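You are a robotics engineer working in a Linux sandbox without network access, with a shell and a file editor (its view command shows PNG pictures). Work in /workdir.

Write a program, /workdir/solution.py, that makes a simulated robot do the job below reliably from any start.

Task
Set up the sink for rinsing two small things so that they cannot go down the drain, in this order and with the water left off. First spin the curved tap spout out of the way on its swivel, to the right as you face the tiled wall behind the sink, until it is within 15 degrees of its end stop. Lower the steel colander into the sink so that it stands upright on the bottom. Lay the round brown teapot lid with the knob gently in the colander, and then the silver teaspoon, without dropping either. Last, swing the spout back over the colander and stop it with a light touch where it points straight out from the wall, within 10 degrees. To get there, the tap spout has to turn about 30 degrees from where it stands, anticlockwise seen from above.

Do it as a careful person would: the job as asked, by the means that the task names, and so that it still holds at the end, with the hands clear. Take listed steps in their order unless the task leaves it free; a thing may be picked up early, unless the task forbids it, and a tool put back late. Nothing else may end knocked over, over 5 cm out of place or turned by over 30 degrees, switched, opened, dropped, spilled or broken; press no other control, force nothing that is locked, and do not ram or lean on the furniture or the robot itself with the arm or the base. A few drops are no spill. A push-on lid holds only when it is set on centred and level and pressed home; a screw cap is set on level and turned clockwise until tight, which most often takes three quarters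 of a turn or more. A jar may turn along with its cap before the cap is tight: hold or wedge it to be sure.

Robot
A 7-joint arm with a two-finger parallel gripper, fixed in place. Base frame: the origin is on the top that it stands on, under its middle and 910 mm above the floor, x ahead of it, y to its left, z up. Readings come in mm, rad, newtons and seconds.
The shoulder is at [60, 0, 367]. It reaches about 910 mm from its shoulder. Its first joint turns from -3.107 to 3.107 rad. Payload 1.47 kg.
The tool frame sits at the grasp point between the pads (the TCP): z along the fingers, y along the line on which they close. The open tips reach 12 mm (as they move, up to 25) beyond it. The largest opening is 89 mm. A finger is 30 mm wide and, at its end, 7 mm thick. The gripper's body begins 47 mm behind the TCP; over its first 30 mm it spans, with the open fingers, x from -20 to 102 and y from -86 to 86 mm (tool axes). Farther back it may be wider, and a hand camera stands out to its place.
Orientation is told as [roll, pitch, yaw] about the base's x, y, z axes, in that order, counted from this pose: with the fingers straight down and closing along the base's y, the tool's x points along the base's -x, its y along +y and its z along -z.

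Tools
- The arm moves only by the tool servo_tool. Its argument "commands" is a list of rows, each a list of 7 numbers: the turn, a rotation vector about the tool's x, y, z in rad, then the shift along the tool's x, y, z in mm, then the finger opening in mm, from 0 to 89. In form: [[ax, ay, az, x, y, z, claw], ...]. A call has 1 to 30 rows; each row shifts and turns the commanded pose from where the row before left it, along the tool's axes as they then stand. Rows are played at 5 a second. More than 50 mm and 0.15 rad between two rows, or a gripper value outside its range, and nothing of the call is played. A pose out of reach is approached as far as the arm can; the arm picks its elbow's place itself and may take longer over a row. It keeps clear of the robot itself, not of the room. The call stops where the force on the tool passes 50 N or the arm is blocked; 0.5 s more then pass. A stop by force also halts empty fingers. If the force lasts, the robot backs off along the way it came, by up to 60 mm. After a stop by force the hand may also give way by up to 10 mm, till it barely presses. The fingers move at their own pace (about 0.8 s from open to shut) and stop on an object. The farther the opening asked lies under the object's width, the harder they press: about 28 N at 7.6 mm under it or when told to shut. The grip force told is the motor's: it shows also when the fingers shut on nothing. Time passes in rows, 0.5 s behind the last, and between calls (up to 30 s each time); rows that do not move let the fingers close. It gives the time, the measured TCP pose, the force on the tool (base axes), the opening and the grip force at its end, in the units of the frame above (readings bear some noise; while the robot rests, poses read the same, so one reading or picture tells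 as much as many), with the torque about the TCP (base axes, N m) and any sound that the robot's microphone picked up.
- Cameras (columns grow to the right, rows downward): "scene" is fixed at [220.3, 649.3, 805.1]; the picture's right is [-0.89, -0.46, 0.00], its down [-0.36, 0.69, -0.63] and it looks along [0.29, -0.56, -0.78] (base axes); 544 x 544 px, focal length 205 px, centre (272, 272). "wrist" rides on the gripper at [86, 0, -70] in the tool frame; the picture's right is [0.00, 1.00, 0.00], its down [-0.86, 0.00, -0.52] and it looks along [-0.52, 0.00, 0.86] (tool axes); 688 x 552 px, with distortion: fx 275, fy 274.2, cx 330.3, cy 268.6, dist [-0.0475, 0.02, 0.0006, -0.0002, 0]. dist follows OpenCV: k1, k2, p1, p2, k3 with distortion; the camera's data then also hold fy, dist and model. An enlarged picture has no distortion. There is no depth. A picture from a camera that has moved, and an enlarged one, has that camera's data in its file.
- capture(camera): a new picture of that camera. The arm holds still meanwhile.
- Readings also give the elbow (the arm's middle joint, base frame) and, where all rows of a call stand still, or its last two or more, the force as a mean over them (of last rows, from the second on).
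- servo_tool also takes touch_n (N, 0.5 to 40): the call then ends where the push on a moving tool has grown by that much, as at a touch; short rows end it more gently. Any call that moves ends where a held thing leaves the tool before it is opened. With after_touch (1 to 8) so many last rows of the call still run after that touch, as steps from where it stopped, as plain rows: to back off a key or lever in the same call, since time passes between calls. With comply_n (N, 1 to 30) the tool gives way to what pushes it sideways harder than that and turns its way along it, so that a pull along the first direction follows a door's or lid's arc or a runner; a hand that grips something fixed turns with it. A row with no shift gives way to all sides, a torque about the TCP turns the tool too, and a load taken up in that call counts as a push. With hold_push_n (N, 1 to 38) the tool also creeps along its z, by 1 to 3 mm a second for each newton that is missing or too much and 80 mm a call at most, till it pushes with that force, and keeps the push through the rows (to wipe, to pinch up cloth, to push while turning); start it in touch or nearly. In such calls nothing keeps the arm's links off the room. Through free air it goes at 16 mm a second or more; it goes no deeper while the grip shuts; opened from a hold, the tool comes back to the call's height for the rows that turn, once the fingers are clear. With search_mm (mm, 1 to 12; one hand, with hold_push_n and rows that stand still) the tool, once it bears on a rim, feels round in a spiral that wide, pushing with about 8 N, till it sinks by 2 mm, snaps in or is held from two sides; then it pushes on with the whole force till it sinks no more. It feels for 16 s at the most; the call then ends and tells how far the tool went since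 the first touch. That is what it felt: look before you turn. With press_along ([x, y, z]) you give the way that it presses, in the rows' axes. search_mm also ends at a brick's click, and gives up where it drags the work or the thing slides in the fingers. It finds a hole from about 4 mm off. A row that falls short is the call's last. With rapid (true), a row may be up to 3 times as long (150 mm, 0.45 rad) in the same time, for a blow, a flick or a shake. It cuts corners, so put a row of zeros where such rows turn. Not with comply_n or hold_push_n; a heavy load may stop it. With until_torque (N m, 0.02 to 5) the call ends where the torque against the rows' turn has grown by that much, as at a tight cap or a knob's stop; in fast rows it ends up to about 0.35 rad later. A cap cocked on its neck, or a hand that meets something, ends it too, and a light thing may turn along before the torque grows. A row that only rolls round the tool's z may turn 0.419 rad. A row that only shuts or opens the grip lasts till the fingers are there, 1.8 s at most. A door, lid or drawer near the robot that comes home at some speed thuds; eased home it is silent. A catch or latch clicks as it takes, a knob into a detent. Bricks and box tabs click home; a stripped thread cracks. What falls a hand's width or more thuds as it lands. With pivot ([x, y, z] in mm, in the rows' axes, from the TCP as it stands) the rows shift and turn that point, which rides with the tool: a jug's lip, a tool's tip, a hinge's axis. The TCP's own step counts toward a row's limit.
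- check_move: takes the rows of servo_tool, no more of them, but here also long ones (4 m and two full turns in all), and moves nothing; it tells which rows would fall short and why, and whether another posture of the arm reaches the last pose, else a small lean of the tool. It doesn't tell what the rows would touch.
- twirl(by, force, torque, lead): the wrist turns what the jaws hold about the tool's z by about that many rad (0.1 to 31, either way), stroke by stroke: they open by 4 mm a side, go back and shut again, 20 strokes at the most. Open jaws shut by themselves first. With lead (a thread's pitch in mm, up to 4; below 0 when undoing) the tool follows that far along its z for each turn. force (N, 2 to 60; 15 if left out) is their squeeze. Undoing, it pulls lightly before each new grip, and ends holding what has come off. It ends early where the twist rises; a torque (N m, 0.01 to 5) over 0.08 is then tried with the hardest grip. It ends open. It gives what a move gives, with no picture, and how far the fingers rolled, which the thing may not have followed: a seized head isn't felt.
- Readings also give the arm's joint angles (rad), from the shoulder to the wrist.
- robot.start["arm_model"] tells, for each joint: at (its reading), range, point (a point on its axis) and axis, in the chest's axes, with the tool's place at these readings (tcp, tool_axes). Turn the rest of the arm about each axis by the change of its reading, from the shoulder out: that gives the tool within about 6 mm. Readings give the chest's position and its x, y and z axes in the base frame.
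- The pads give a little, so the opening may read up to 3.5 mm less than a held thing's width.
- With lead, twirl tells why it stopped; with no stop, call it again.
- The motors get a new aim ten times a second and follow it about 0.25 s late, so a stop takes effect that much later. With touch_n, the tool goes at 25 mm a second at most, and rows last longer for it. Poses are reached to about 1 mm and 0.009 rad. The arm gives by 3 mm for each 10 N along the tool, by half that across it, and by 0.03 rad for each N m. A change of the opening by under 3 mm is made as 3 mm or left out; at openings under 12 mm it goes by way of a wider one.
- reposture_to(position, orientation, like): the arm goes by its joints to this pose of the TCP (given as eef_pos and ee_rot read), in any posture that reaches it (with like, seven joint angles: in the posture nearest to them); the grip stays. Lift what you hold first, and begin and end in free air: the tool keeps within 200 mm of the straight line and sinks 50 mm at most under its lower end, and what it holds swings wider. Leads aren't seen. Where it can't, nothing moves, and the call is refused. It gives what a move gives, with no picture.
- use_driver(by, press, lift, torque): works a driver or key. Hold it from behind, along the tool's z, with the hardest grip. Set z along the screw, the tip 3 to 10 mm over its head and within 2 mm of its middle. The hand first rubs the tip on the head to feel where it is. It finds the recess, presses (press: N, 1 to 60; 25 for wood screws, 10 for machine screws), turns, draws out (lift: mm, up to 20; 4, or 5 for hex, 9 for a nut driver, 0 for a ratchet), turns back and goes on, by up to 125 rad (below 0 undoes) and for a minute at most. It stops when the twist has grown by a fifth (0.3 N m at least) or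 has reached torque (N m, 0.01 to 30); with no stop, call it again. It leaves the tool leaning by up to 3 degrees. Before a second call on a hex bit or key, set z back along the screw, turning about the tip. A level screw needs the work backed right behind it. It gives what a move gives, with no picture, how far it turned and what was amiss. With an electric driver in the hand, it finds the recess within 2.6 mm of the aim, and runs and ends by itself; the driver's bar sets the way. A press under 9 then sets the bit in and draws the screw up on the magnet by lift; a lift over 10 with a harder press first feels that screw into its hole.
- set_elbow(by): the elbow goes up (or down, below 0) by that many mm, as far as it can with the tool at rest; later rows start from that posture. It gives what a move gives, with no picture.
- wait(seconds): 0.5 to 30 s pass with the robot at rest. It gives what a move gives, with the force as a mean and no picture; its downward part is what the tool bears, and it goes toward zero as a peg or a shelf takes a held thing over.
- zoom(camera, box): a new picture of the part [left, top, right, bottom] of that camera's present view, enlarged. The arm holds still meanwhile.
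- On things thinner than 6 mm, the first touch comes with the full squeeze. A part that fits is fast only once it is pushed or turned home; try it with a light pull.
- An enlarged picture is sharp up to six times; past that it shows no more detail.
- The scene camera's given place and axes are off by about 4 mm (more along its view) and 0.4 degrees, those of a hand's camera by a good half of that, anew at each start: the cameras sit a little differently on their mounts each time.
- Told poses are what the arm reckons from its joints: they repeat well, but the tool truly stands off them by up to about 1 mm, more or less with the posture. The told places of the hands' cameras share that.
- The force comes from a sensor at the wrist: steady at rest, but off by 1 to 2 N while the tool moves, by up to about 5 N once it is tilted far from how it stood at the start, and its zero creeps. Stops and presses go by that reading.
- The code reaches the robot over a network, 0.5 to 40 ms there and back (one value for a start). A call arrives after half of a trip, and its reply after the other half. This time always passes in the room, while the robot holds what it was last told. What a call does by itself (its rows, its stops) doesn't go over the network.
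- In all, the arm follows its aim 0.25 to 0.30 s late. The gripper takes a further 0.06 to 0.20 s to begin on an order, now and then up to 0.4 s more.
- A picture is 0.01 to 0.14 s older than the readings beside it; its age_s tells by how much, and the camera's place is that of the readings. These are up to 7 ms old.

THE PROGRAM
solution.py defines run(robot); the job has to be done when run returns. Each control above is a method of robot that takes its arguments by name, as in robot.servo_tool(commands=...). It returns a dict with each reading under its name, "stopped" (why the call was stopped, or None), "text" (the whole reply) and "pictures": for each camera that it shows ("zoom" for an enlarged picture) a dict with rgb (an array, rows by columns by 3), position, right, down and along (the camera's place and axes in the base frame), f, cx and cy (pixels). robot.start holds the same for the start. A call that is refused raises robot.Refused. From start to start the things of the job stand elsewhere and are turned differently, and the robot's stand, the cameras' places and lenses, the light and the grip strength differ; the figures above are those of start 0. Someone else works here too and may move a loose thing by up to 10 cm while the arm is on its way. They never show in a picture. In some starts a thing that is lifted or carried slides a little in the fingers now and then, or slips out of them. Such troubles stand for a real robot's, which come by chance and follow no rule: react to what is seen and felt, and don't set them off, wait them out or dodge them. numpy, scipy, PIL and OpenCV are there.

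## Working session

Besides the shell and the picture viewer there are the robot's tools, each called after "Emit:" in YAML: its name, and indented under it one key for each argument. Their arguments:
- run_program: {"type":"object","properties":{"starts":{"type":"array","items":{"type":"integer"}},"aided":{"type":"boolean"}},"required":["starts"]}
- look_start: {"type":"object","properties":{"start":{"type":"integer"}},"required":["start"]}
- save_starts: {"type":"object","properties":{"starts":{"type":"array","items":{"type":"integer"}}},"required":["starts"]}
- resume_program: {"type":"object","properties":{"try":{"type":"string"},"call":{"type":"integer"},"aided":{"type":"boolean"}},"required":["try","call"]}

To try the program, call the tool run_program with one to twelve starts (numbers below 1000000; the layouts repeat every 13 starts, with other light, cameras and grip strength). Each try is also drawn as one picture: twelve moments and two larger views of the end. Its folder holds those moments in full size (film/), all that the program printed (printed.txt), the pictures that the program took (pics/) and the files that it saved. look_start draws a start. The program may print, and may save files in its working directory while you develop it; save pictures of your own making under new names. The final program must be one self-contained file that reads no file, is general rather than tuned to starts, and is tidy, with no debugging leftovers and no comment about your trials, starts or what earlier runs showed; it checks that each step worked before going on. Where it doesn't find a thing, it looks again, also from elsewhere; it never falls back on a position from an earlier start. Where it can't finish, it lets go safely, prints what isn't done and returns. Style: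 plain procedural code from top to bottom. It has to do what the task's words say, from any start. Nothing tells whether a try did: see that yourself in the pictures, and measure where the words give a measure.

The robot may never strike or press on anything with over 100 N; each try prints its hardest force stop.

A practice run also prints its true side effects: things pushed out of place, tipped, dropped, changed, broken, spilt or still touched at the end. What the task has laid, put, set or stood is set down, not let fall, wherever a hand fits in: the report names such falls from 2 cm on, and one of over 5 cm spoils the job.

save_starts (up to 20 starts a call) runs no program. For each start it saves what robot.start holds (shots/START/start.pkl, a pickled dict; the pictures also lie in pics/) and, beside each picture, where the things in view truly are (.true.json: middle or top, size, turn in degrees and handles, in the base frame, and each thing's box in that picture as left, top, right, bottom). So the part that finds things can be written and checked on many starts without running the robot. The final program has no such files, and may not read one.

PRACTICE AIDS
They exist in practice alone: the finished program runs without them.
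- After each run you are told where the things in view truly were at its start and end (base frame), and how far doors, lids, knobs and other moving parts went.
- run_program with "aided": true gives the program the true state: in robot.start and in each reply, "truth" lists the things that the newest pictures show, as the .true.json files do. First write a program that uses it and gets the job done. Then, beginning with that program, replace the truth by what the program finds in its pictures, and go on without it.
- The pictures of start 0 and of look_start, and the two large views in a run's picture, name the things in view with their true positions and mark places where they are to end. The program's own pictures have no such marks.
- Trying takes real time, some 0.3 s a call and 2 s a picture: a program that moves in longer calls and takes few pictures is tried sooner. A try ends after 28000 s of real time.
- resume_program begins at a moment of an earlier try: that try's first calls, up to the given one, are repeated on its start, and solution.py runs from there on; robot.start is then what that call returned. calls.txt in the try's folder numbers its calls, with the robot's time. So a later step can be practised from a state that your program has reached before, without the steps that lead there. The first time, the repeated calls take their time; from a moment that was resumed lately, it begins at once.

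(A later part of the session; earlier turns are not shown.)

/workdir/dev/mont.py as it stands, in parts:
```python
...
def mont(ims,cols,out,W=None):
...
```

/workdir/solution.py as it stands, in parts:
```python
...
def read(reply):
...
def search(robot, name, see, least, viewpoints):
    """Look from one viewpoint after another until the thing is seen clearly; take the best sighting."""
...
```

View /workdir/runs/029_start307/film.png

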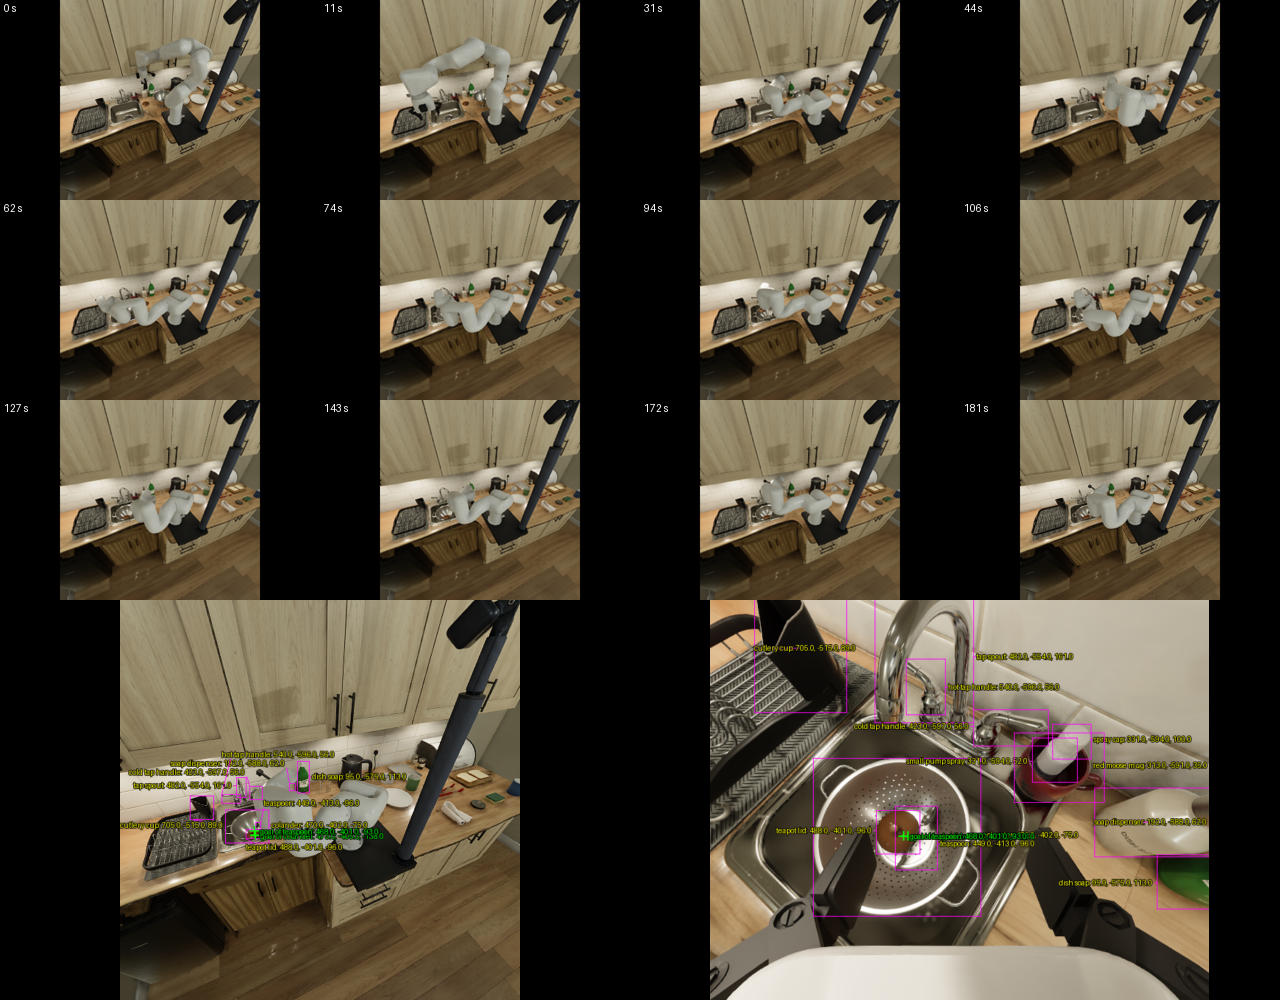

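```bash
cd /workdir && ls runs/029_start307/pics | grep png | tr '\n' ' '; echo; ls runs/029_start303/pics | grep png | tr '\n' ' '; echo; ls runs/029_start305/pics | grep png | tr '\n' ' '; echo; sed -n 1,6p runs/029_start307/calls.txt | cut -c1-200; cat dev/mont.py
```

```text
000_scene.png 000_wrist.png 010_wrist.png 012_wrist.png 015_wrist.png 024_wrist.png 027_wrist.png 030_wrist.png 036_wrist.png 058_wrist.png 060_wrist.png 062_wrist.png 068_wrist.png 087_wrist.png 089_wrist.png 093_wrist.png 096_wrist.png 110_wrist.png 114_wrist.png 117_wrist.png 137_wrist.png 140_wrist.png 150_wrist.png 
000_scene.png 000_wrist.png 008_wrist.png 010_wrist.png 013_wrist.png 023_wrist.png 025_wrist.png 029_wrist.png 035_wrist.png 057_wrist.png 059_wrist.png 061_wrist.png 067_wrist.png 075_wrist.png 077_wrist.png 083_wrist.png 102_wrist.png 104_wrist.png 109_wrist.png 112_wrist.png 133_wrist.png 137_wrist.png 146_wrist.png 
000_scene.png 000_wrist.png 007_wrist.png 010_wrist.png 012_wrist.png 022_wrist.png 025_wrist.png 028_wrist.png 033_wrist.png 049_wrist.png 053_wrist.png 059_wrist.png 082_wrist.png 084_wrist.png 087_wrist.png 093_wrist.png 111_wrist.png 113_wrist.png 115_wrist.png 119_wrist.png 138_wrist.png 142_wrist.png 151_wrist.png 
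1 2.6 s reposture_to
2 5.0 s reposture_to
3 7.5 s reposture_to
4 11.0 s reposture_to
5 15.1 s reposture_to
6 17.3 s servo_tool
import sys,cv2,numpy as np
def mont(ims,cols,out,W=None):
    ims=[cv2.imread(i) if isinstance(i,str) else i for i in ims]
    if W: ims=[cv2.resize(i,(W,int(i.shape[0]*W/i.shape[1])),interpolation=cv2.INTER_AREA if i.shape[1]>W else cv2.INTER_CUBIC) for i in ims]
    h=max(i.shape[0] for i in ims);w=max(i.shape[1] for i in ims)
    rows=(len(ims)+cols-1)//cols
    M=np.zeros((rows*h,cols*w,3),np.uint8)
    for k,i in enumerate(ims):
        if i.ndim==2:i=cv2.cvtColor(i,cv2.COLOR_GRAY2BGR)
        M[k//cols*h:k//cols*h+i.shape[0],k%cols*w:k%cols*w+i.shape[1]]=i
    cv2.imwrite(out,M)
if __name__=='__main__':
    mont(sys.argv[2:],int(sys.argv[1]),'/workdir/m.png')
```

```bash
cd /workdir/dev && python3 - <<'E'
from mont import mont
R='/workdir/runs/029_start'
mont([R+'307/pics/%s_wrist.png'%k for k in('093','096','114','117')]+[R+'303/pics/%s_wrist.png'%k for k in('061','067','077','083')]+[R+'305/pics/%s_wrist.png'%k for k in('028','033','053','059')],4,'/workdir/m.png',380)
E
```

```text
(no output)
```

View /workdir/m.png

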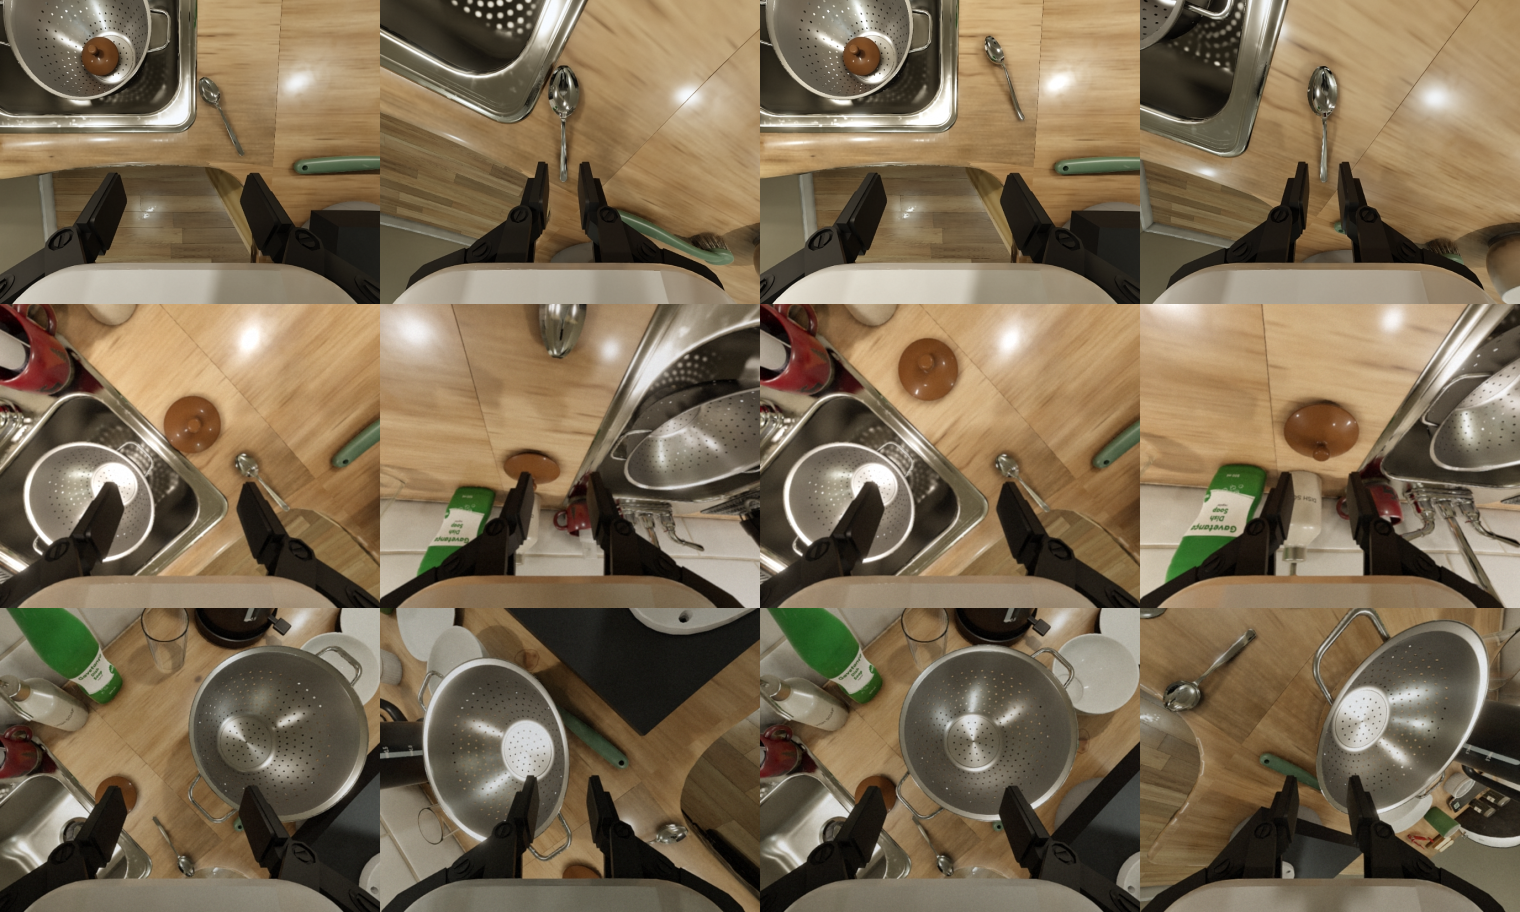

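Emit:
run_program:
  starts: [4101,15872,23456,31009,47770,58213,66601,70444,81235,99018,123457,250001]

```text
start 4101: the program ran to its end; ended at 165 s after 105 calls; force stops 0; side effects: none; picture: runs/030_start4101/film.png
truly, at the start (base frame, mm): tap spout middle [514.0, -558.0, 161.0], turned to 25.0 degrees (shut 8.0, open 60.0); colander middle [70.0, -360.0, 63.0], turned 180.0 degrees; sink top [523.0, -405.0, -138.0], turned 180.0 degrees; teapot lid middle [291.0, -390.0, 20.0], turned 174.0 degrees; teaspoon middle [278.0, -239.0, 7.0], turned 80.0 degrees; left crockery cupboard door middle [234.0, -337.0, 759.0], turned to 0.0 degrees (shut 0.0, open 108.0)
truly, at the end (base frame, mm): tap spout middle [532.0, -554.0, 161.0], turned to -0.5 degrees (shut 8.0, open 60.0); colander middle [519.0, -404.0, -75.0], turned 178.0 degrees; sink top [523.0, -405.0, -138.0], turned 180.0 degrees; teapot lid middle [538.0, -405.0, -95.0], turned -107.0 degrees; teaspoon middle [489.0, -419.0, -94.0], turned 89.0 degrees; spray cap middle [381.0, -594.0, 100.0], turned 180.0 degrees; small pump spray middle [381.0, -594.0, 52.0], turned 180.0 degrees; cold tap handle middle [473.0, -597.0, 56.0], turned to -0.0 degrees (shut 0.0, open 75.0); red moose mug middle [363.0, -591.0, 35.0], turned 180.0 degrees; soap dispenser middle [242.0, -588.0, 62.0], turned 180.0 degrees; hot tap handle middle [590.0, -596.0, 56.0], turned to 0.0 degrees (shut 0.0, open 75.0); dish soap middle [145.0, -575.0, 113.0], turned -172.0 degrees; cutlery cup middle [755.0, -515.0, 89.0], turned 180.0 degrees
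truly, parts that move: tap spout turns from 8 (shut) to 60 (open) degrees: 25 at the start, -2.6 to 56.3 on the way, -0.5 at the end; left crockery cupboard door turns from 0 (shut) to 108 (open) degrees: 0 at the start, 0 to 0 on the way, 0 at the end; soap pump slides from 0 (shut) to 14 (open) mm: -0 at the start, -0 to -0 on the way, -0 at the end; cold tap handle turns from 0 (shut) to 75 (open) degrees: -0 at the start, -0 to -0 on the way, -0 at the end; hot tap handle turns from 0 (shut) to 75 (open) degrees: 0 at the start, 0 to 0 on the way, 0 at the end; top drawer slides from 0 (shut) to 595 (open) mm: 0 at the start, 0 to 0 on the way, 0 at the end; kettle switch turns from 0 (shut) to 14 (open) degrees: 0 at the start, 0 to 0 on the way, 0 at the end
All done.

start 15872: the program ran to its end; ended at 158 s after 105 calls; force stops 0; side effects: none; picture: runs/030_start15872/film.png
truly, at the start (base frame, mm): tap spout middle [464.0, -558.0, 161.0], turned to 25.0 degrees (shut 8.0, open 60.0); colander middle [20.0, -360.0, 63.0], turned -180.0 degrees; sink top [473.0, -405.0, -138.0], turned -180.0 degrees; teapot lid middle [242.0, -471.0, 20.0], turned -167.0 degrees; teaspoon middle [238.0, -252.0, 7.0], turned 117.0 degrees; soap pump middle [192.0, -571.0, 146.0], slid to -0.0 (shut 0.0, open 14.0); spray cap middle [331.0, -594.0, 100.0], turned 180.0 degrees; left crockery cupboard door middle [184.0, -337.0, 759.0], turned to 0.0 degrees (shut 0.0, open 108.0)
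truly, at the end (base frame, mm): tap spout middle [481.0, -554.0, 161.0], turned to 1.4 degrees (shut 8.0, open 60.0); colander middle [469.0, -405.0, -75.0], turned 179.0 degrees; sink top [473.0, -405.0, -138.0], turned -180.0 degrees; teapot lid middle [489.0, -406.0, -96.0], turned -88.0 degrees; teaspoon middle [441.0, -419.0, -94.0], turned 93.0 degrees; spray cap middle [331.0, -594.0, 100.0], turned 180.0 degrees; small pump spray middle [331.0, -594.0, 52.0], turned 180.0 degrees; cold tap handle middle [424.0, -597.0, 56.0], turned to -0.0 degrees (shut 0.0, open 75.0); red moose mug middle [313.0, -591.0, 35.0], turned -180.0 degrees; soap dispenser middle [192.0, -588.0, 62.0], turned -180.0 degrees; hot tap handle middle [540.0, -596.0, 56.0], turned to 0.0 degrees (shut 0.0, open 75.0); dish soap middle [95.0, -575.0, 113.0], turned -172.0 degrees; cutlery cup middle [705.0, -515.0, 89.0], turned -180.0 degrees
truly, parts that move: tap spout turns from 8 (shut) to 60 (open) degrees: 25 at the start, -0.4 to 57.7 on the way, 1.4 at the end; soap pump slides from 0 (shut) to 14 (open) mm: -0 at the start, -0 to -0 on the way, -0 at the end; left crockery cupboard door turns from 0 (shut) to 108 (open) degrees: 0 at the start, 0 to 0 on the way, 0 at the end; cold tap handle turns from 0 (shut) to 75 (open) degrees: -0 at the start, -0 to -0 on the way, -0 at the end; hot tap handle turns from 0 (shut) to 75 (open) degrees: 0 at the start, 0 to 0 on the way, 0 at the end; kettle lid turns from 0 (shut) to 82 (open) degrees: -0 at the start, -0 to -0 on the way, -0 at the end; kettle switch turns from 0 (shut) to 14 (open) degrees: 0 at the start, 0 to 0 on the way, 0 at the end; top drawer slides from 0 (shut) to 595 (open) mm: 0 at the start, 0 to 0 on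 the way, 0 at the end
All done.

start 23456: the program ran to its end; ended at 206 s after 140 calls; force stops 0; side effects: none; picture: runs/030_start23456/film.png
truly, at the start (base frame, mm): tap spout middle [464.0, -558.0, 161.0], turned to 25.0 degrees (shut 8.0, open 60.0); colander middle [20.0, -360.0, 63.0], turned -180.0 degrees; sink top [473.0, -405.0, -138.0], turned -180.0 degrees; teapot lid middle [237.0, -381.0, 20.0], turned -4.0 degrees; teaspoon middle [220.0, -230.0, 7.0], turned -90.0 degrees
truly, at the end (base frame, mm): tap spout middle [481.0, -554.0, 161.0], turned to 1.3 degrees (shut 8.0, open 60.0); colander middle [467.0, -401.0, -75.0], turned 177.0 degrees; sink top [473.0, -405.0, -138.0], turned -180.0 degrees; teapot lid middle [486.0, -402.0, -96.0], turned 75.0 degrees; teaspoon middle [444.0, -414.0, -97.0], turned -87.0 degrees; spray cap middle [331.0, -594.0, 100.0], turned 180.0 degrees; small pump spray middle [331.0, -594.0, 52.0], turned 180.0 degrees; cold tap handle middle [424.0, -597.0, 56.0], turned to -0.0 degrees (shut 0.0, open 75.0); red moose mug middle [313.0, -591.0, 35.0], turned -180.0 degrees; soap dispenser middle [192.0, -588.0, 62.0], turned -180.0 degrees; hot tap handle middle [540.0, -596.0, 56.0], turned to 0.0 degrees (shut 0.0, open 75.0); dish soap middle [95.0, -575.0, 113.0], turned -172.0 degrees; cutlery cup middle [705.0, -515.0, 89.0], turned -180.0 degrees
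truly, parts that move: tap spout turns from 8 (shut) to 60 (open) degrees: 25 at the start, -0.3 to 57.3 on the way, 1.3 at the end; cold tap handle turns from 0 (shut) to 75 (open) degrees: -0 at the start, -0 to -0 on the way, -0 at the end; hot tap handle turns from 0 (shut) to 75 (open) degrees: 0 at the start, 0 to 0 on the way, 0 at the end; soap pump slides from 0 (shut) to 14 (open) mm: -0 at the start, -0 to -0 on the way, -0 at the end; kettle lid turns from 0 (shut) to 82 (open) degrees: -0 at the start, -0 to -0 on the way, -0 at the end; kettle switch turns from 0 (shut) to 14 (open) degrees: 0 at the start, 0 to 0 on the way, 0 at the end; top drawer slides from 0 (shut) to 595 (open) mm: 0 at the start, 0 to 0 on the way, 0 at the end; second drawer slides from 0 (shut) to 595 (open) mm: 0 at the start, 0 to 0 on the way, 0 at the end
Trying again, as the colander is no longer where it was seen.
All done.

start 31009: the program ran to its end; ended at 164 s after 106 calls; force stops 0; side effects: none; picture: runs/030_start31009/film.png
truly, at the start (base frame, mm): tap spout middle [464.0, -558.0, 161.0], turned to 25.0 degrees (shut 8.0, open 60.0); colander middle [20.0, -360.0, 63.0], turned -180.0 degrees; sink top [473.0, -405.0, -138.0], turned -180.0 degrees; teapot lid middle [237.0, -381.0, 20.0], turned -4.0 degrees; teaspoon middle [220.0, -230.0, 7.0], turned -90.0 degrees; left crockery cupboard door middle [184.0, -337.0, 759.0], turned to 0.0 degrees (shut 0.0, open 108.0); soap pump middle [192.0, -571.0, 146.0], slid to -0.0 (shut 0.0, open 14.0)
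truly, at the end (base frame, mm): tap spout middle [481.0, -554.0, 161.0], turned to 1.6 degrees (shut 8.0, open 60.0); colander middle [468.0, -404.0, -75.0], turned 179.0 degrees; sink top [473.0, -405.0, -138.0], turned -180.0 degrees; teapot lid middle [486.0, -406.0, -96.0], turned 75.0 degrees; teaspoon middle [445.0, -416.0, -95.0], turned -93.0 degrees; spray cap middle [331.0, -594.0, 100.0], turned 180.0 degrees; small pump spray middle [331.0, -594.0, 52.0], turned 180.0 degrees; cold tap handle middle [424.0, -597.0, 56.0], turned to -0.0 degrees (shut 0.0, open 75.0); red moose mug middle [313.0, -591.0, 35.0], turned -180.0 degrees; soap dispenser middle [192.0, -588.0, 62.0], turned -180.0 degrees; hot tap handle middle [540.0, -596.0, 56.0], turned to 0.0 degrees (shut 0.0, open 75.0); dish soap middle [95.0, -575.0, 113.0], turned -172.0 degrees; cutlery cup middle [705.0, -515.0, 89.0], turned -180.0 degrees
truly, parts that move: tap spout turns from 8 (shut) to 60 (open) degrees: 25 at the start, -1.1 to 57.5 on the way, 1.6 at the end; left crockery cupboard door turns from 0 (shut) to 108 (open) degrees: 0 at the start, 0 to 0 on the way, 0 at the end; soap pump slides from 0 (shut) to 14 (open) mm: -0 at the start, -0 to -0 on the way, -0 at the end; cold tap handle turns from 0 (shut) to 75 (open) degrees: -0 at the start, -0 to -0 on the way, -0 at the end; hot tap handle turns from 0 (shut) to 75 (open) degrees: 0 at the start, 0 to 0 on the way, 0 at the end; kettle lid turns from 0 (shut) to 82 (open) degrees: -0 at the start, -0 to -0 on the way, -0 at the end; top drawer slides from 0 (shut) to 595 (open) mm: 0 at the start, 0 to 0 on the way, 0 at the end; kettle switch turns from 0 (shut) to 14 (open) degrees: 0 at the start, 0 to 0 on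 the way, 0 at the end
All done.

start 47770: the program ran to its end; ended at 202 s after 138 calls; force stops 0; side effects: none; picture: runs/030_start47770/film.png
truly, at the start (base frame, mm): tap spout middle [464.0, -558.0, 161.0], turned to 25.0 degrees (shut 8.0, open 60.0); colander middle [20.0, -360.0, 63.0], turned 180.0 degrees; sink top [473.0, -405.0, -138.0], turned 180.0 degrees; teapot lid middle [225.0, -430.0, 20.0], turned 180.0 degrees; teaspoon middle [238.0, -251.0, 7.0], turned -60.0 degrees
truly, at the end (base frame, mm): tap spout middle [480.0, -554.0, 161.0], turned to 1.8 degrees (shut 8.0, open 60.0); colander middle [470.0, -406.0, -75.0], turned 175.0 degrees; sink top [473.0, -405.0, -138.0], turned 180.0 degrees; teapot lid middle [489.0, -406.0, -96.0], turned -98.0 degrees; teaspoon middle [446.0, -419.0, -97.0], turned -90.0 degrees; spray cap middle [331.0, -594.0, 100.0], turned 180.0 degrees; small pump spray middle [331.0, -594.0, 52.0], turned 180.0 degrees; cold tap handle middle [423.0, -597.0, 56.0], turned to -0.0 degrees (shut 0.0, open 75.0); red moose mug middle [313.0, -591.0, 35.0], turned 180.0 degrees; soap dispenser middle [192.0, -588.0, 62.0], turned 180.0 degrees; hot tap handle middle [540.0, -596.0, 56.0], turned to 0.0 degrees (shut 0.0, open 75.0); dish soap middle [95.0, -575.0, 113.0], turned -172.0 degrees; cutlery cup middle [705.0, -515.0, 89.0], turned 180.0 degrees
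truly, parts that move: tap spout turns from 8 (shut) to 60 (open) degrees: 25 at the start, -1 to 57.6 on the way, 1.8 at the end; cold tap handle turns from 0 (shut) to 75 (open) degrees: -0 at the start, -0 to -0 on the way, -0 at the end; hot tap handle turns from 0 (shut) to 75 (open) degrees: 0 at the start, 0 to 0 on the way, 0 at the end; top drawer slides from 0 (shut) to 595 (open) mm: 0 at the start, 0 to 0 on the way, 0 at the end; soap pump slides from 0 (shut) to 14 (open) mm: -0 at the start, -0 to -0 on the way, -0 at the end; kettle switch turns from 0 (shut) to 14 (open) degrees: 0 at the start, 0 to 0 on the way, 0 at the end; second drawer slides from 0 (shut) to 595 (open) mm: 0 at the start, 0 to 0 on the way, 0 at the end
Trying again, as the colander is no longer where it was seen.
All done.

start 58213: the program ran to its end; ended at 161 s after 108 calls; force stops 0; side effects: none; picture: runs/030_start58213/film.png
truly, at the start (base frame, mm): tap spout middle [464.0, -558.0, 161.0], turned to 25.0 degrees (shut 8.0, open 60.0); colander middle [20.0, -360.0, 63.0], turned -180.0 degrees; sink top [473.0, -405.0, -138.0], turned -180.0 degrees; teapot lid middle [242.0, -471.0, 20.0], turned -167.0 degrees; teaspoon middle [238.0, -252.0, 7.0], turned 117.0 degrees; soap pump middle [192.0, -571.0, 146.0], slid to -0.0 (shut 0.0, open 14.0); dish brush middle [-10.0, -185.0, 20.0], turned -174.0 degrees; dish soap middle [95.0, -575.0, 113.0], turned -172.0 degrees; spray cap middle [331.0, -594.0, 100.0], turned 180.0 degrees; soap dispenser middle [192.0, -588.0, 62.0], turned -180.0 degrees
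truly, at the end (base frame, mm): tap spout middle [481.0, -554.0, 161.0], turned to 1.6 degrees (shut 8.0, open 60.0); colander middle [466.0, -407.0, -75.0], turned 179.0 degrees; sink top [473.0, -405.0, -138.0], turned -180.0 degrees; teapot lid middle [485.0, -408.0, -96.0], turned -89.0 degrees; teaspoon middle [436.0, -423.0, -93.0], turned 91.0 degrees; spray cap middle [331.0, -594.0, 100.0], turned 180.0 degrees; small pump spray middle [331.0, -594.0, 52.0], turned 180.0 degrees; cold tap handle middle [424.0, -597.0, 56.0], turned to -0.0 degrees (shut 0.0, open 75.0); red moose mug middle [313.0, -591.0, 35.0], turned -180.0 degrees; soap dispenser middle [192.0, -588.0, 62.0], turned -180.0 degrees; hot tap handle middle [540.0, -596.0, 56.0], turned to 0.0 degrees (shut 0.0, open 75.0); dish soap middle [95.0, -575.0, 113.0], turned -172.0 degrees; cutlery cup middle [705.0, -515.0, 89.0], turned -180.0 degrees
truly, parts that move: tap spout turns from 8 (shut) to 60 (open) degrees: 25 at the start, -0.6 to 58.1 on the way, 1.6 at the end; soap pump slides from 0 (shut) to 14 (open) mm: -0 at the start, -0 to -0 on the way, -0 at the end; cold tap handle turns from 0 (shut) to 75 (open) degrees: -0 at the start, -0 to -0 on the way, -0 at the end; hot tap handle turns from 0 (shut) to 75 (open) degrees: 0 at the start, 0 to 0 on the way, 0 at the end; kettle lid turns from 0 (shut) to 82 (open) degrees: -0 at the start, -0 to -0 on the way, -0 at the end; kettle switch turns from 0 (shut) to 14 (open) degrees: 0 at the start, 0 to 0 on the way, 0 at the end; top drawer slides from 0 (shut) to 595 (open) mm: 0 at the start, 0 to 0 on the way, 0 at the end
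All done.

start 66601: the program ran to its end; ended at 163 s after 108 calls; force stops 0; side effects: none; picture: runs/030_start66601/film.png
truly, at the start (base frame, mm): tap spout middle [464.0, -558.0, 161.0], turned to 25.0 degrees (shut 8.0, open 60.0); colander middle [20.0, -360.0, 63.0], turned -180.0 degrees; sink top [473.0, -405.0, -138.0], turned -180.0 degrees; teapot lid middle [231.0, -455.0, 20.0], turned -1.0 degrees; teaspoon middle [220.0, -230.0, 7.0], turned -90.0 degrees
truly, at the end (base frame, mm): tap spout middle [482.0, -554.0, 161.0], turned to -0.1 degrees (shut 8.0, open 60.0); colander middle [469.0, -406.0, -75.0], turned 179.0 degrees; sink top [473.0, -405.0, -138.0], turned -180.0 degrees; teapot lid middle [488.0, -406.0, -96.0], turned 79.0 degrees; teaspoon middle [447.0, -420.0, -97.0], turned -86.0 degrees; spray cap middle [331.0, -594.0, 100.0], turned 180.0 degrees; small pump spray middle [331.0, -594.0, 52.0], turned 180.0 degrees; cold tap handle middle [424.0, -597.0, 56.0], turned to -0.0 degrees (shut 0.0, open 75.0); red moose mug middle [313.0, -591.0, 35.0], turned -180.0 degrees; soap dispenser middle [192.0, -588.0, 62.0], turned -180.0 degrees; hot tap handle middle [540.0, -596.0, 56.0], turned to 0.0 degrees (shut 0.0, open 75.0); dish soap middle [95.0, -575.0, 113.0], turned -172.0 degrees; cutlery cup middle [705.0, -515.0, 89.0], turned -180.0 degrees
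truly, parts that move: tap spout turns from 8 (shut) to 60 (open) degrees: 25 at the start, -2.3 to 57.1 on the way, -0.1 at the end; cold tap handle turns from 0 (shut) to 75 (open) degrees: -0 at the start, -0 to -0 on the way, -0 at the end; hot tap handle turns from 0 (shut) to 75 (open) degrees: 0 at the start, 0 to 0 on the way, 0 at the end; soap pump slides from 0 (shut) to 14 (open) mm: -0 at the start, -0 to -0 on the way, -0 at the end; kettle lid turns from 0 (shut) to 82 (open) degrees: -0 at the start, -0 to -0 on the way, -0 at the end; kettle switch turns from 0 (shut) to 14 (open) degrees: 0 at the start, 0 to 0 on the way, 0 at the end; top drawer slides from 0 (shut) to 595 (open) mm: 0 at the start, 0 to 0 on the way, 0 at the end
All done.

start 70444: the program ran to its end; ended at 161 s after 109 calls; force stops 0; side effects: none; picture: runs/030_start70444/film.png
truly, at the start (base frame, mm): tap spout middle [464.0, -558.0, 161.0], turned to 25.0 degrees (shut 8.0, open 60.0); colander middle [20.0, -360.0, 63.0], turned -180.0 degrees; sink top [473.0, -405.0, -138.0], turned -180.0 degrees; teapot lid middle [238.0, -443.0, 20.0], turned -106.0 degrees; teaspoon middle [319.0, -184.0, 7.0], turned 0.0 degrees
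truly, at the end (base frame, mm): tap spout middle [481.0, -554.0, 161.0], turned to 1.4 degrees (shut 8.0, open 60.0); colander middle [467.0, -405.0, -75.0], turned 179.0 degrees; sink top [473.0, -405.0, -138.0], turned -180.0 degrees; teapot lid middle [487.0, -405.0, -95.0], turned -23.0 degrees; teaspoon middle [434.0, -422.0, -93.0], turned 89.0 degrees; spray cap middle [331.0, -594.0, 100.0], turned 180.0 degrees; small pump spray middle [331.0, -594.0, 52.0], turned 180.0 degrees; cold tap handle middle [424.0, -597.0, 56.0], turned to -0.0 degrees (shut 0.0, open 75.0); red moose mug middle [313.0, -591.0, 35.0], turned -180.0 degrees; soap dispenser middle [192.0, -588.0, 62.0], turned -180.0 degrees; hot tap handle middle [540.0, -596.0, 56.0], turned to 0.0 degrees (shut 0.0, open 75.0); dish soap middle [95.0, -575.0, 113.0], turned -172.0 degrees; cutlery cup middle [705.0, -515.0, 89.0], turned -180.0 degrees
truly, parts that move: tap spout turns from 8 (shut) to 60 (open) degrees: 25 at the start, -1.7 to 57.9 on the way, 1.4 at the end; cold tap handle turns from 0 (shut) to 75 (open) degrees: -0 at the start, -0 to -0 on the way, -0 at the end; hot tap handle turns from 0 (shut) to 75 (open) degrees: 0 at the start, 0 to 0 on the way, 0 at the end; soap pump slides from 0 (shut) to 14 (open) mm: -0 at the start, -0 to -0 on the way, -0 at the end; kettle lid turns from 0 (shut) to 82 (open) degrees: -0 at the start, -0 to -0 on the way, -0 at the end; top drawer slides from 0 (shut) to 595 (open) mm: 0 at the start, 0 to 0 on the way, 0 at the end; kettle switch turns from 0 (shut) to 14 (open) degrees: 0 at the start, 0 to 0 on the way, 0 at the end
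All done.

start 81235: the program ran to its end; ended at 159 s after 107 calls; force stops 0; side effects: none; picture: runs/030_start81235/film.png
truly, at the start (base frame, mm): tap spout middle [464.0, -558.0, 161.0], turned to 25.0 degrees (shut 8.0, open 60.0); colander middle [20.0, -360.0, 63.0], turned -180.0 degrees; sink top [473.0, -405.0, -138.0], turned -180.0 degrees; teapot lid middle [241.0, -480.0, 20.0], turned 101.0 degrees; teaspoon middle [230.0, -244.0, 7.0], turned -80.0 degrees; soap pump middle [192.0, -571.0, 146.0], slid to -0.0 (shut 0.0, open 14.0); dish brush middle [-10.0, -185.0, 20.0], turned -174.0 degrees; dish soap middle [95.0, -575.0, 113.0], turned -172.0 degrees; left crockery cupboard door middle [184.0, -337.0, 759.0], turned to 0.0 degrees (shut 0.0, open 108.0); soap dispenser middle [192.0, -588.0, 62.0], turned -180.0 degrees; spray cap middle [331.0, -594.0, 100.0], turned 180.0 degrees
truly, at the end (base frame, mm): tap spout middle [482.0, -554.0, 161.0], turned to -0.1 degrees (shut 8.0, open 60.0); colander middle [467.0, -406.0, -75.0], turned 179.0 degrees; sink top [473.0, -405.0, -138.0], turned -180.0 degrees; teapot lid middle [487.0, -407.0, -96.0], turned 180.0 degrees; teaspoon middle [437.0, -419.0, -94.0], turned -93.0 degrees; spray cap middle [331.0, -594.0, 100.0], turned 180.0 degrees; small pump spray middle [331.0, -594.0, 52.0], turned 180.0 degrees; cold tap handle middle [424.0, -597.0, 56.0], turned to -0.0 degrees (shut 0.0, open 75.0); red moose mug middle [313.0, -591.0, 35.0], turned -180.0 degrees; soap dispenser middle [192.0, -588.0, 62.0], turned -180.0 degrees; hot tap handle middle [540.0, -596.0, 56.0], turned to 0.0 degrees (shut 0.0, open 75.0); dish soap middle [95.0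, -575.0, 113.0], turned -172.0 degrees; cutlery cup middle [705.0, -515.0, 89.0], turned -180.0 degrees
truly, parts that move: tap spout turns from 8 (shut) to 60 (open) degrees: 25 at the start, -2.9 to 56.9 on the way, -0.1 at the end; soap pump slides from 0 (shut) to 14 (open) mm: -0 at the start, -0 to -0 on the way, -0 at the end; left crockery cupboard door turns from 0 (shut) to 108 (open) degrees: 0 at the start, 0 to 0 on the way, 0 at the end; cold tap handle turns from 0 (shut) to 75 (open) degrees: -0 at the start, -0 to -0 on the way, -0 at the end; hot tap handle turns from 0 (shut) to 75 (open) degrees: 0 at the start, 0 to 0 on the way, 0 at the end; kettle lid turns from 0 (shut) to 82 (open) degrees: -0 at the start, -0 to -0 on the way, -0 at the end; kettle switch turns from 0 (shut) to 14 (open) degrees: 0 at the start, 0 to 0 on the way, 0 at the end; top drawer slides from 0 (shut) to 595 (open) mm: 0 at the start, 0 to 0 on the way, 0 at the end
All done.

start 99018: the program ran to its end; ended at 168 s after 108 calls; force stops 0; side effects: none; picture: runs/030_start99018/film.png
truly, at the start (base frame, mm): tap spout middle [464.0, -558.0, 161.0], turned to 25.0 degrees (shut 8.0, open 60.0); colander middle [20.0, -360.0, 63.0], turned -180.0 degrees; sink top [473.0, -405.0, -138.0], turned -180.0 degrees; teapot lid middle [238.0, -443.0, 20.0], turned -106.0 degrees; teaspoon middle [319.0, -184.0, 7.0], turned 0.0 degrees; soap pump middle [192.0, -571.0, 146.0], slid to -0.0 (shut 0.0, open 14.0); dish brush middle [-10.0, -185.0, 20.0], turned -174.0 degrees; dish soap middle [95.0, -575.0, 113.0], turned -172.0 degrees; spray cap middle [331.0, -594.0, 100.0], turned 180.0 degrees; soap dispenser middle [192.0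, -588.0, 62.0], turned -180.0 degrees
truly, at the end (base frame, mm): tap spout middle [482.0, -554.0, 161.0], turned to 0.5 degrees (shut 8.0, open 60.0); colander middle [468.0, -405.0, -75.0], turned 178.0 degrees; sink top [473.0, -405.0, -138.0], turned -180.0 degrees; teapot lid middle [488.0, -405.0, -96.0], turned -25.0 degrees; teaspoon middle [435.0, -422.0, -91.0], turned 91.0 degrees; spray cap middle [331.0, -594.0, 100.0], turned 180.0 degrees; small pump spray middle [331.0, -594.0, 52.0], turned 180.0 degrees; cold tap handle middle [424.0, -597.0, 56.0], turned to -0.0 degrees (shut 0.0, open 75.0); red moose mug middle [313.0, -591.0, 35.0], turned -180.0 degrees; soap dispenser middle [192.0, -588.0, 62.0], turned -180.0 degrees; hot tap handle middle [540.0, -596.0, 56.0], turned to 0.0 degrees (shut 0.0, open 75.0); dish soap middle [95.0, -575.0, 113.0], turned -172.0 degrees; cutlery cup middle [705.0, -515.0, 89.0], turned -180.0 degrees
truly, parts that move: tap spout turns from 8 (shut) to 60 (open) degrees: 25 at the start, -1.6 to 57.7 on the way, 0.5 at the end; soap pump slides from 0 (shut) to 14 (open) mm: -0 at the start, -0 to -0 on the way, -0 at the end; cold tap handle turns from 0 (shut) to 75 (open) degrees: -0 at the start, -0 to -0 on the way, -0 at the end; hot tap handle turns from 0 (shut) to 75 (open) degrees: 0 at the start, 0 to 0 on the way, 0 at the end; top drawer slides from 0 (shut) to 595 (open) mm: 0 at the start, 0 to 0 on the way, 0 at the end; kettle switch turns from 0 (shut) to 14 (open) degrees: 0 at the start, 0 to 0 on the way, 0 at the end
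All done.

start 123457: the program ran to its end; ended at 170 s after 115 calls; force stops 0; side effects: none; picture: runs/030_start123457/film.png
truly, at the start (base frame, mm): tap spout middle [464.0, -558.0, 161.0], turned to 25.0 degrees (shut 8.0, open 60.0); colander middle [20.0, -360.0, 63.0], turned -180.0 degrees; sink top [473.0, -405.0, -138.0], turned -180.0 degrees; teapot lid middle [243.0, -452.0, 20.0], turned -173.0 degrees; teaspoon middle [385.0, -209.0, 7.0], turned 9.0 degrees
truly, at the end (base frame, mm): tap spout middle [481.0, -554.0, 161.0], turned to 1.5 degrees (shut 8.0, open 60.0); colander middle [466.0, -404.0, -75.0], turned 178.0 degrees; sink top [473.0, -405.0, -138.0], turned -180.0 degrees; teapot lid middle [486.0, -403.0, -96.0], turned -93.0 degrees; teaspoon middle [432.0, -419.0, -92.0], turned 89.0 degrees; spray cap middle [331.0, -594.0, 100.0], turned 180.0 degrees; small pump spray middle [331.0, -594.0, 52.0], turned 180.0 degrees; cold tap handle middle [424.0, -597.0, 56.0], turned to -0.0 degrees (shut 0.0, open 75.0); red moose mug middle [313.0, -591.0, 35.0], turned -180.0 degrees; soap dispenser middle [192.0, -588.0, 62.0], turned -180.0 degrees; hot tap handle middle [540.0, -596.0, 56.0], turned to 0.0 degrees (shut 0.0, open 75.0); dish soap middle [95.0, -575.0, 113.0], turned -172.0 degrees; cutlery cup middle [705.0, -515.0, 89.0], turned -180.0 degrees
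truly, parts that move: tap spout turns from 8 (shut) to 60 (open) degrees: 25 at the start, -1.1 to 57.1 on the way, 1.5 at the end; cold tap handle turns from 0 (shut) to 75 (open) degrees: -0 at the start, -0 to -0 on the way, -0 at the end; hot tap handle turns from 0 (shut) to 75 (open) degrees: 0 at the start, 0 to 0 on the way, 0 at the end; soap pump slides from 0 (shut) to 14 (open) mm: -0 at the start, -0 to -0 on the way, -0 at the end; kettle lid turns from 0 (shut) to 82 (open) degrees: -0 at the start, -0 to -0 on the way, -0 at the end; kettle switch turns from 0 (shut) to 14 (open) degrees: 0 at the start, 0 to 0 on the way, 0 at the end; top drawer slides from 0 (shut) to 595 (open) mm: 0 at the start, 0 to 0 on the way, 0 at the end
All done.

start 250001: the program ran to its end; ended at 175 s after 126 calls; force stops 0; side effects: none; picture: runs/030_start250001/film.png
truly, at the start (base frame, mm): tap spout middle [464.0, -558.0, 161.0], turned to 25.0 degrees (shut 8.0, open 60.0); colander middle [20.0, -360.0, 63.0], turned 180.0 degrees; sink top [473.0, -405.0, -138.0], turned 180.0 degrees; teapot lid middle [241.0, -480.0, 20.0], turned 101.0 degrees; teaspoon middle [230.0, -244.0, 7.0], turned -80.0 degrees; right food cupboard door middle [626.0, -337.0, 759.0], turned to 0.0 degrees (shut 0.0, open 108.0); left crockery cupboard door middle [184.0, -337.0, 759.0], turned to 0.0 degrees (shut 0.0, open 108.0)
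truly, at the end (base frame, mm): tap spout middle [482.0, -554.0, 161.0], turned to -0.3 degrees (shut 8.0, open 60.0); colander middle [471.0, -404.0, -75.0], turned 180.0 degrees; sink top [473.0, -405.0, -138.0], turned 180.0 degrees; teapot lid middle [490.0, -404.0, -96.0], turned 180.0 degrees; teaspoon middle [461.0, -407.0, -99.0], turned -90.0 degrees; spray cap middle [331.0, -594.0, 100.0], turned 180.0 degrees; small pump spray middle [331.0, -594.0, 52.0], turned 180.0 degrees; cold tap handle middle [423.0, -597.0, 56.0], turned to -0.0 degrees (shut 0.0, open 75.0); red moose mug middle [313.0, -591.0, 35.0], turned 180.0 degrees; soap dispenser middle [192.0, -588.0, 62.0], turned 180.0 degrees; hot tap handle middle [540.0, -596.0, 56.0], turned to 0.0 degrees (shut 0.0, open 75.0); dish soap middle [95.0, -575.0, 113.0], turned -172.0 degrees; cutlery cup middle [705.0, -515.0, 89.0], turned 180.0 degrees
truly, parts that move: tap spout turns from 8 (shut) to 60 (open) degrees: 25 at the start, -3 to 56.1 on the way, -0.3 at the end; right food cupboard door turns from 0 (shut) to 108 (open) degrees: 0 at the start, 0 to 0 on the way, 0 at the end; left crockery cupboard door turns from 0 (shut) to 108 (open) degrees: 0 at the start, 0 to 0 on the way, 0 at the end; cold tap handle turns from 0 (shut) to 75 (open) degrees: -0 at the start, -0 to -0 on the way, -0 at the end; hot tap handle turns from 0 (shut) to 75 (open) degrees: 0 at the start, 0 to 0 on the way, 0 at the end; soap pump slides from 0 (shut) to 14 (open) mm: -0 at the start, -0 to -0 on the way, -0 at the end; top drawer slides from 0 (shut) to 595 (open) mm: 0 at the start, 0 to 0 on the way, 0 at the end; kettle switch turns from 0 (shut) to 14 (open) degrees: 0 at the start, 0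 to 0 on the way, 0 at the end
Trying again, as the fingers missed the spoon.
All done.
```

```bash
cd /workdir/dev && python3 - <<'E'
from mont import mont
import glob,cv2
ims=[]
for r in sorted(glob.glob('/workdir/runs/030_*')):
    im=cv2.imread(sorted(glob.glob(r+'/pics/*_wrist.png'))[-1]);cv2.putText(im,r.split('start')[-1],(6,34),0,1.1,(0,255,255),3);ims.append(im)
mont(ims,4,'/workdir/m.png',380)
def P(s):return sorted(glob.glob(f'/workdir/runs/030_start{s}/pics/*_wrist.png'))
mont(P(23456)[6:10]+P(47770)[6:10]+P(250001)[14:18],4,'/workdir/m2.png',380)
E
```

```text
(no output)
```

View /workdir/m.png

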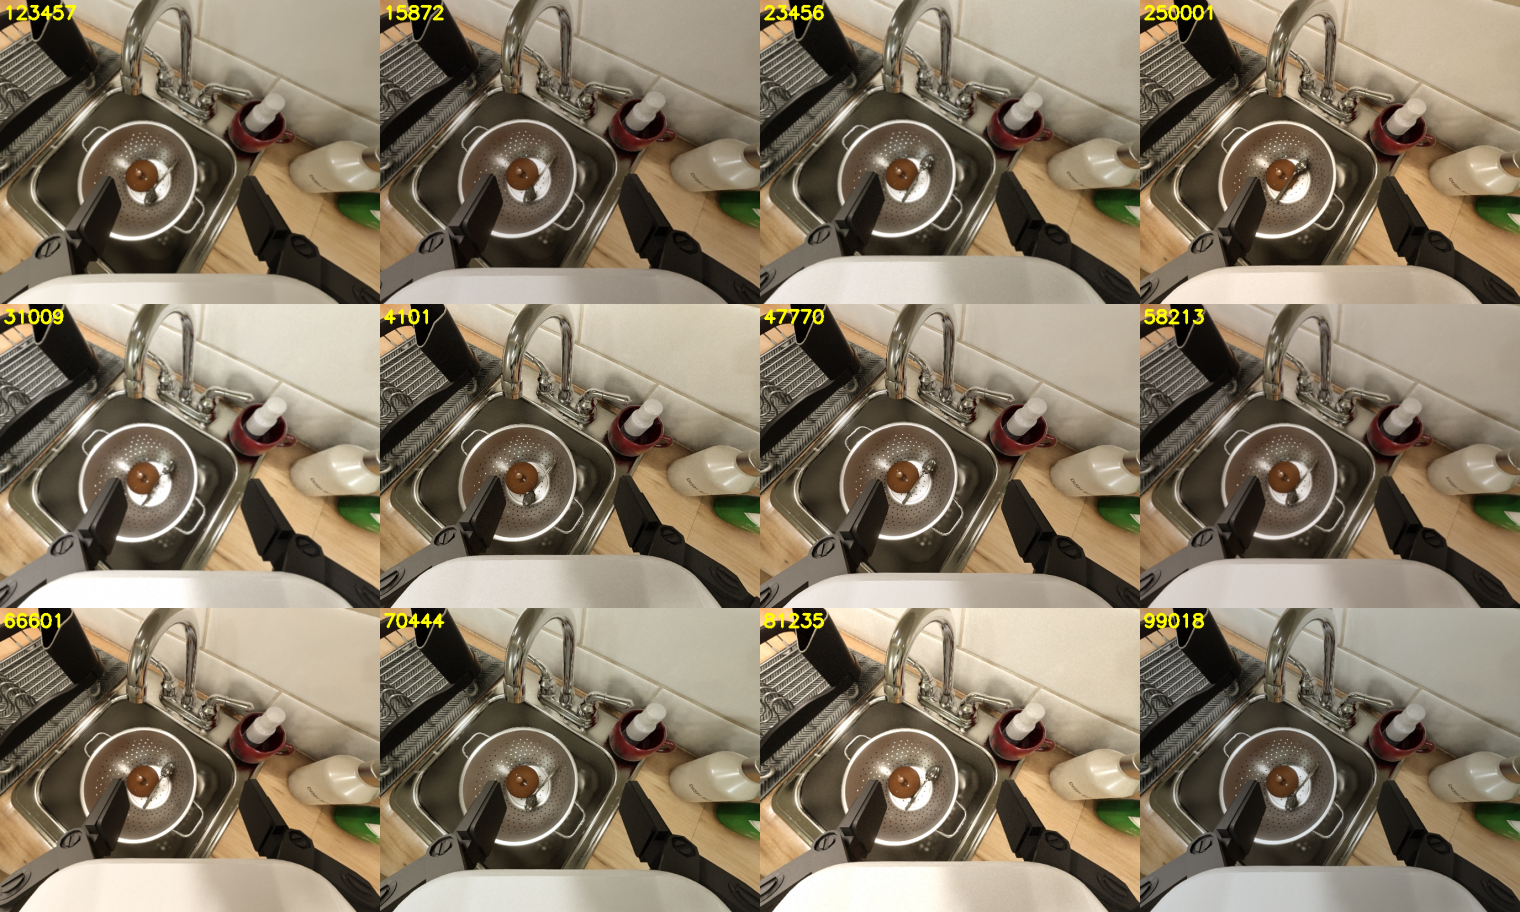

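View /workdir/m2.png

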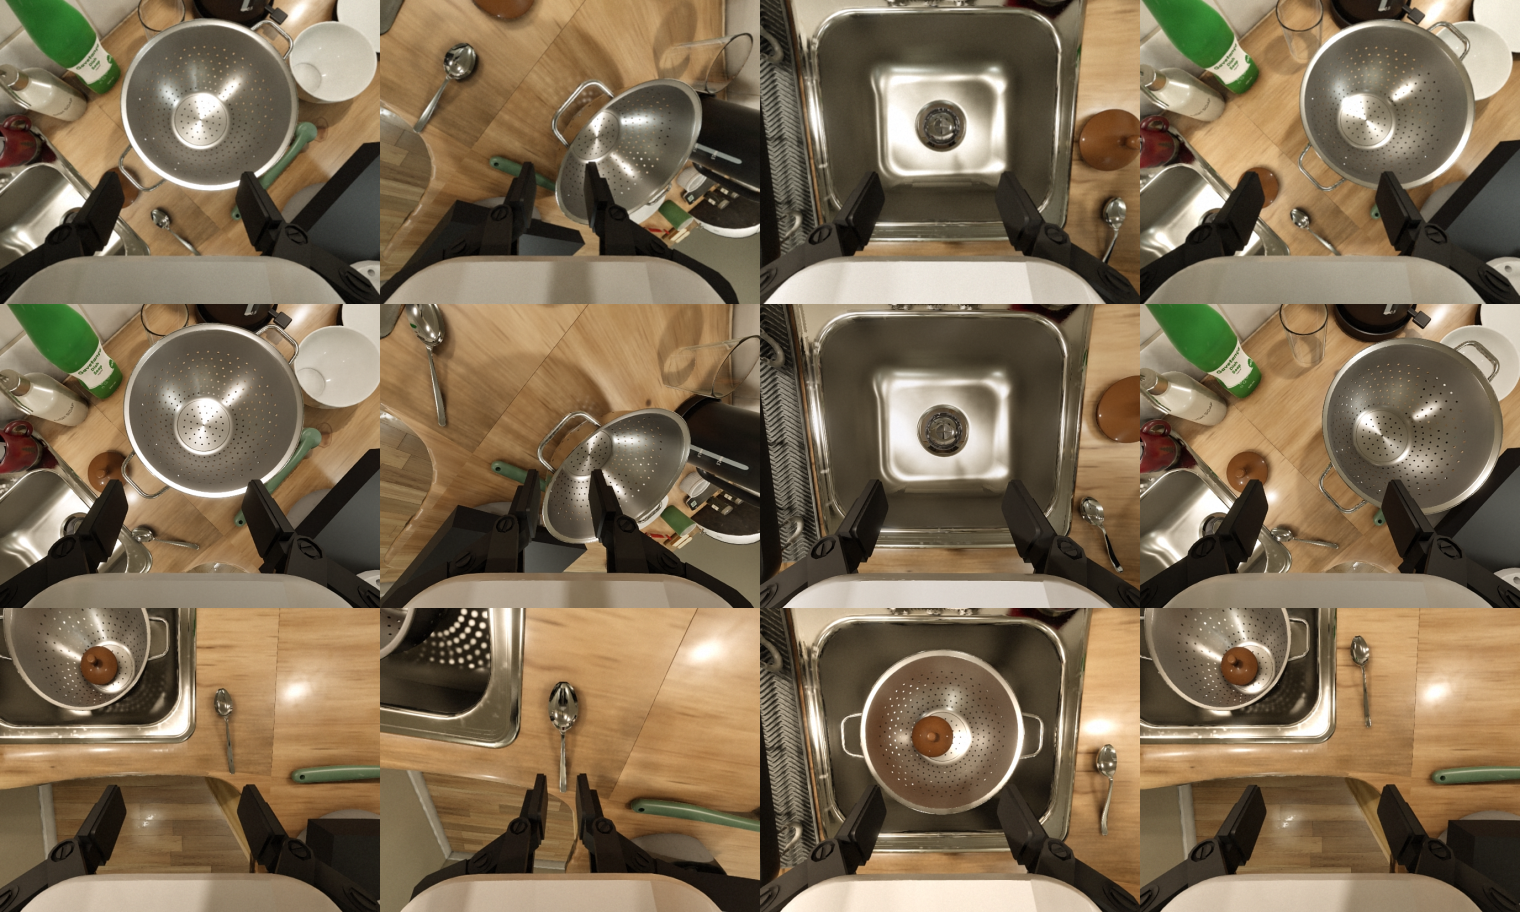

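```bash
cd /workdir && python3 - <<'E'
import ast,re,collections
src=open('solution.py').read();t=ast.parse(src)
used=collections.Counter(n.id for n in ast.walk(t) if isinstance(n,ast.Name) and isinstance(n.ctx,ast.Load))
for n in t.body:
    names=[n.name] if isinstance(n,(ast.FunctionDef,ast.ClassDef)) else [x.id for x in getattr(n,'targets',[]) if isinstance(x,ast.Name)] if isinstance(n,ast.Assign) else [(a.asname or a.name) for a in n.names] if isinstance(n,(ast.Import,ast.ImportFrom)) else []
    for k in names:
        if not used[k]:print('unused',k)
for f in t.body:
    if isinstance(f,ast.FunctionDef):
        st={n.id for n in ast.walk(f) if isinstance(n,ast.Name) and isinstance(n.ctx,ast.Store)}|{a.arg for a in f.args.args}
        ld={n.id for n in ast.walk(f) if isinstance(n,ast.Name) and isinstance(n.ctx,ast.Load)}
        if st-ld-{'_'}:print(f.name,st-ld-{'_'})
for k in set(re.findall(r'(?:arm|sink)\["([^"]+)"\]',src)):print(k,src.count('"'+k+'"'),end='; ')
print();print([l for l in src.split('\n') if re.search(r'\b(trial|earlier|debug|TODO|truth|start \d)',l)])
E
cmp solution.py runs/030_start4101/solution.py && echo same
```

```text
unused run
taken at 2; axes 14; claw 7; camera offset 3; middle 6; elbow 3; without spoon 3; place 26; free at 4; width 4; held 9; yaw 21; force 1; 
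[]
same
```

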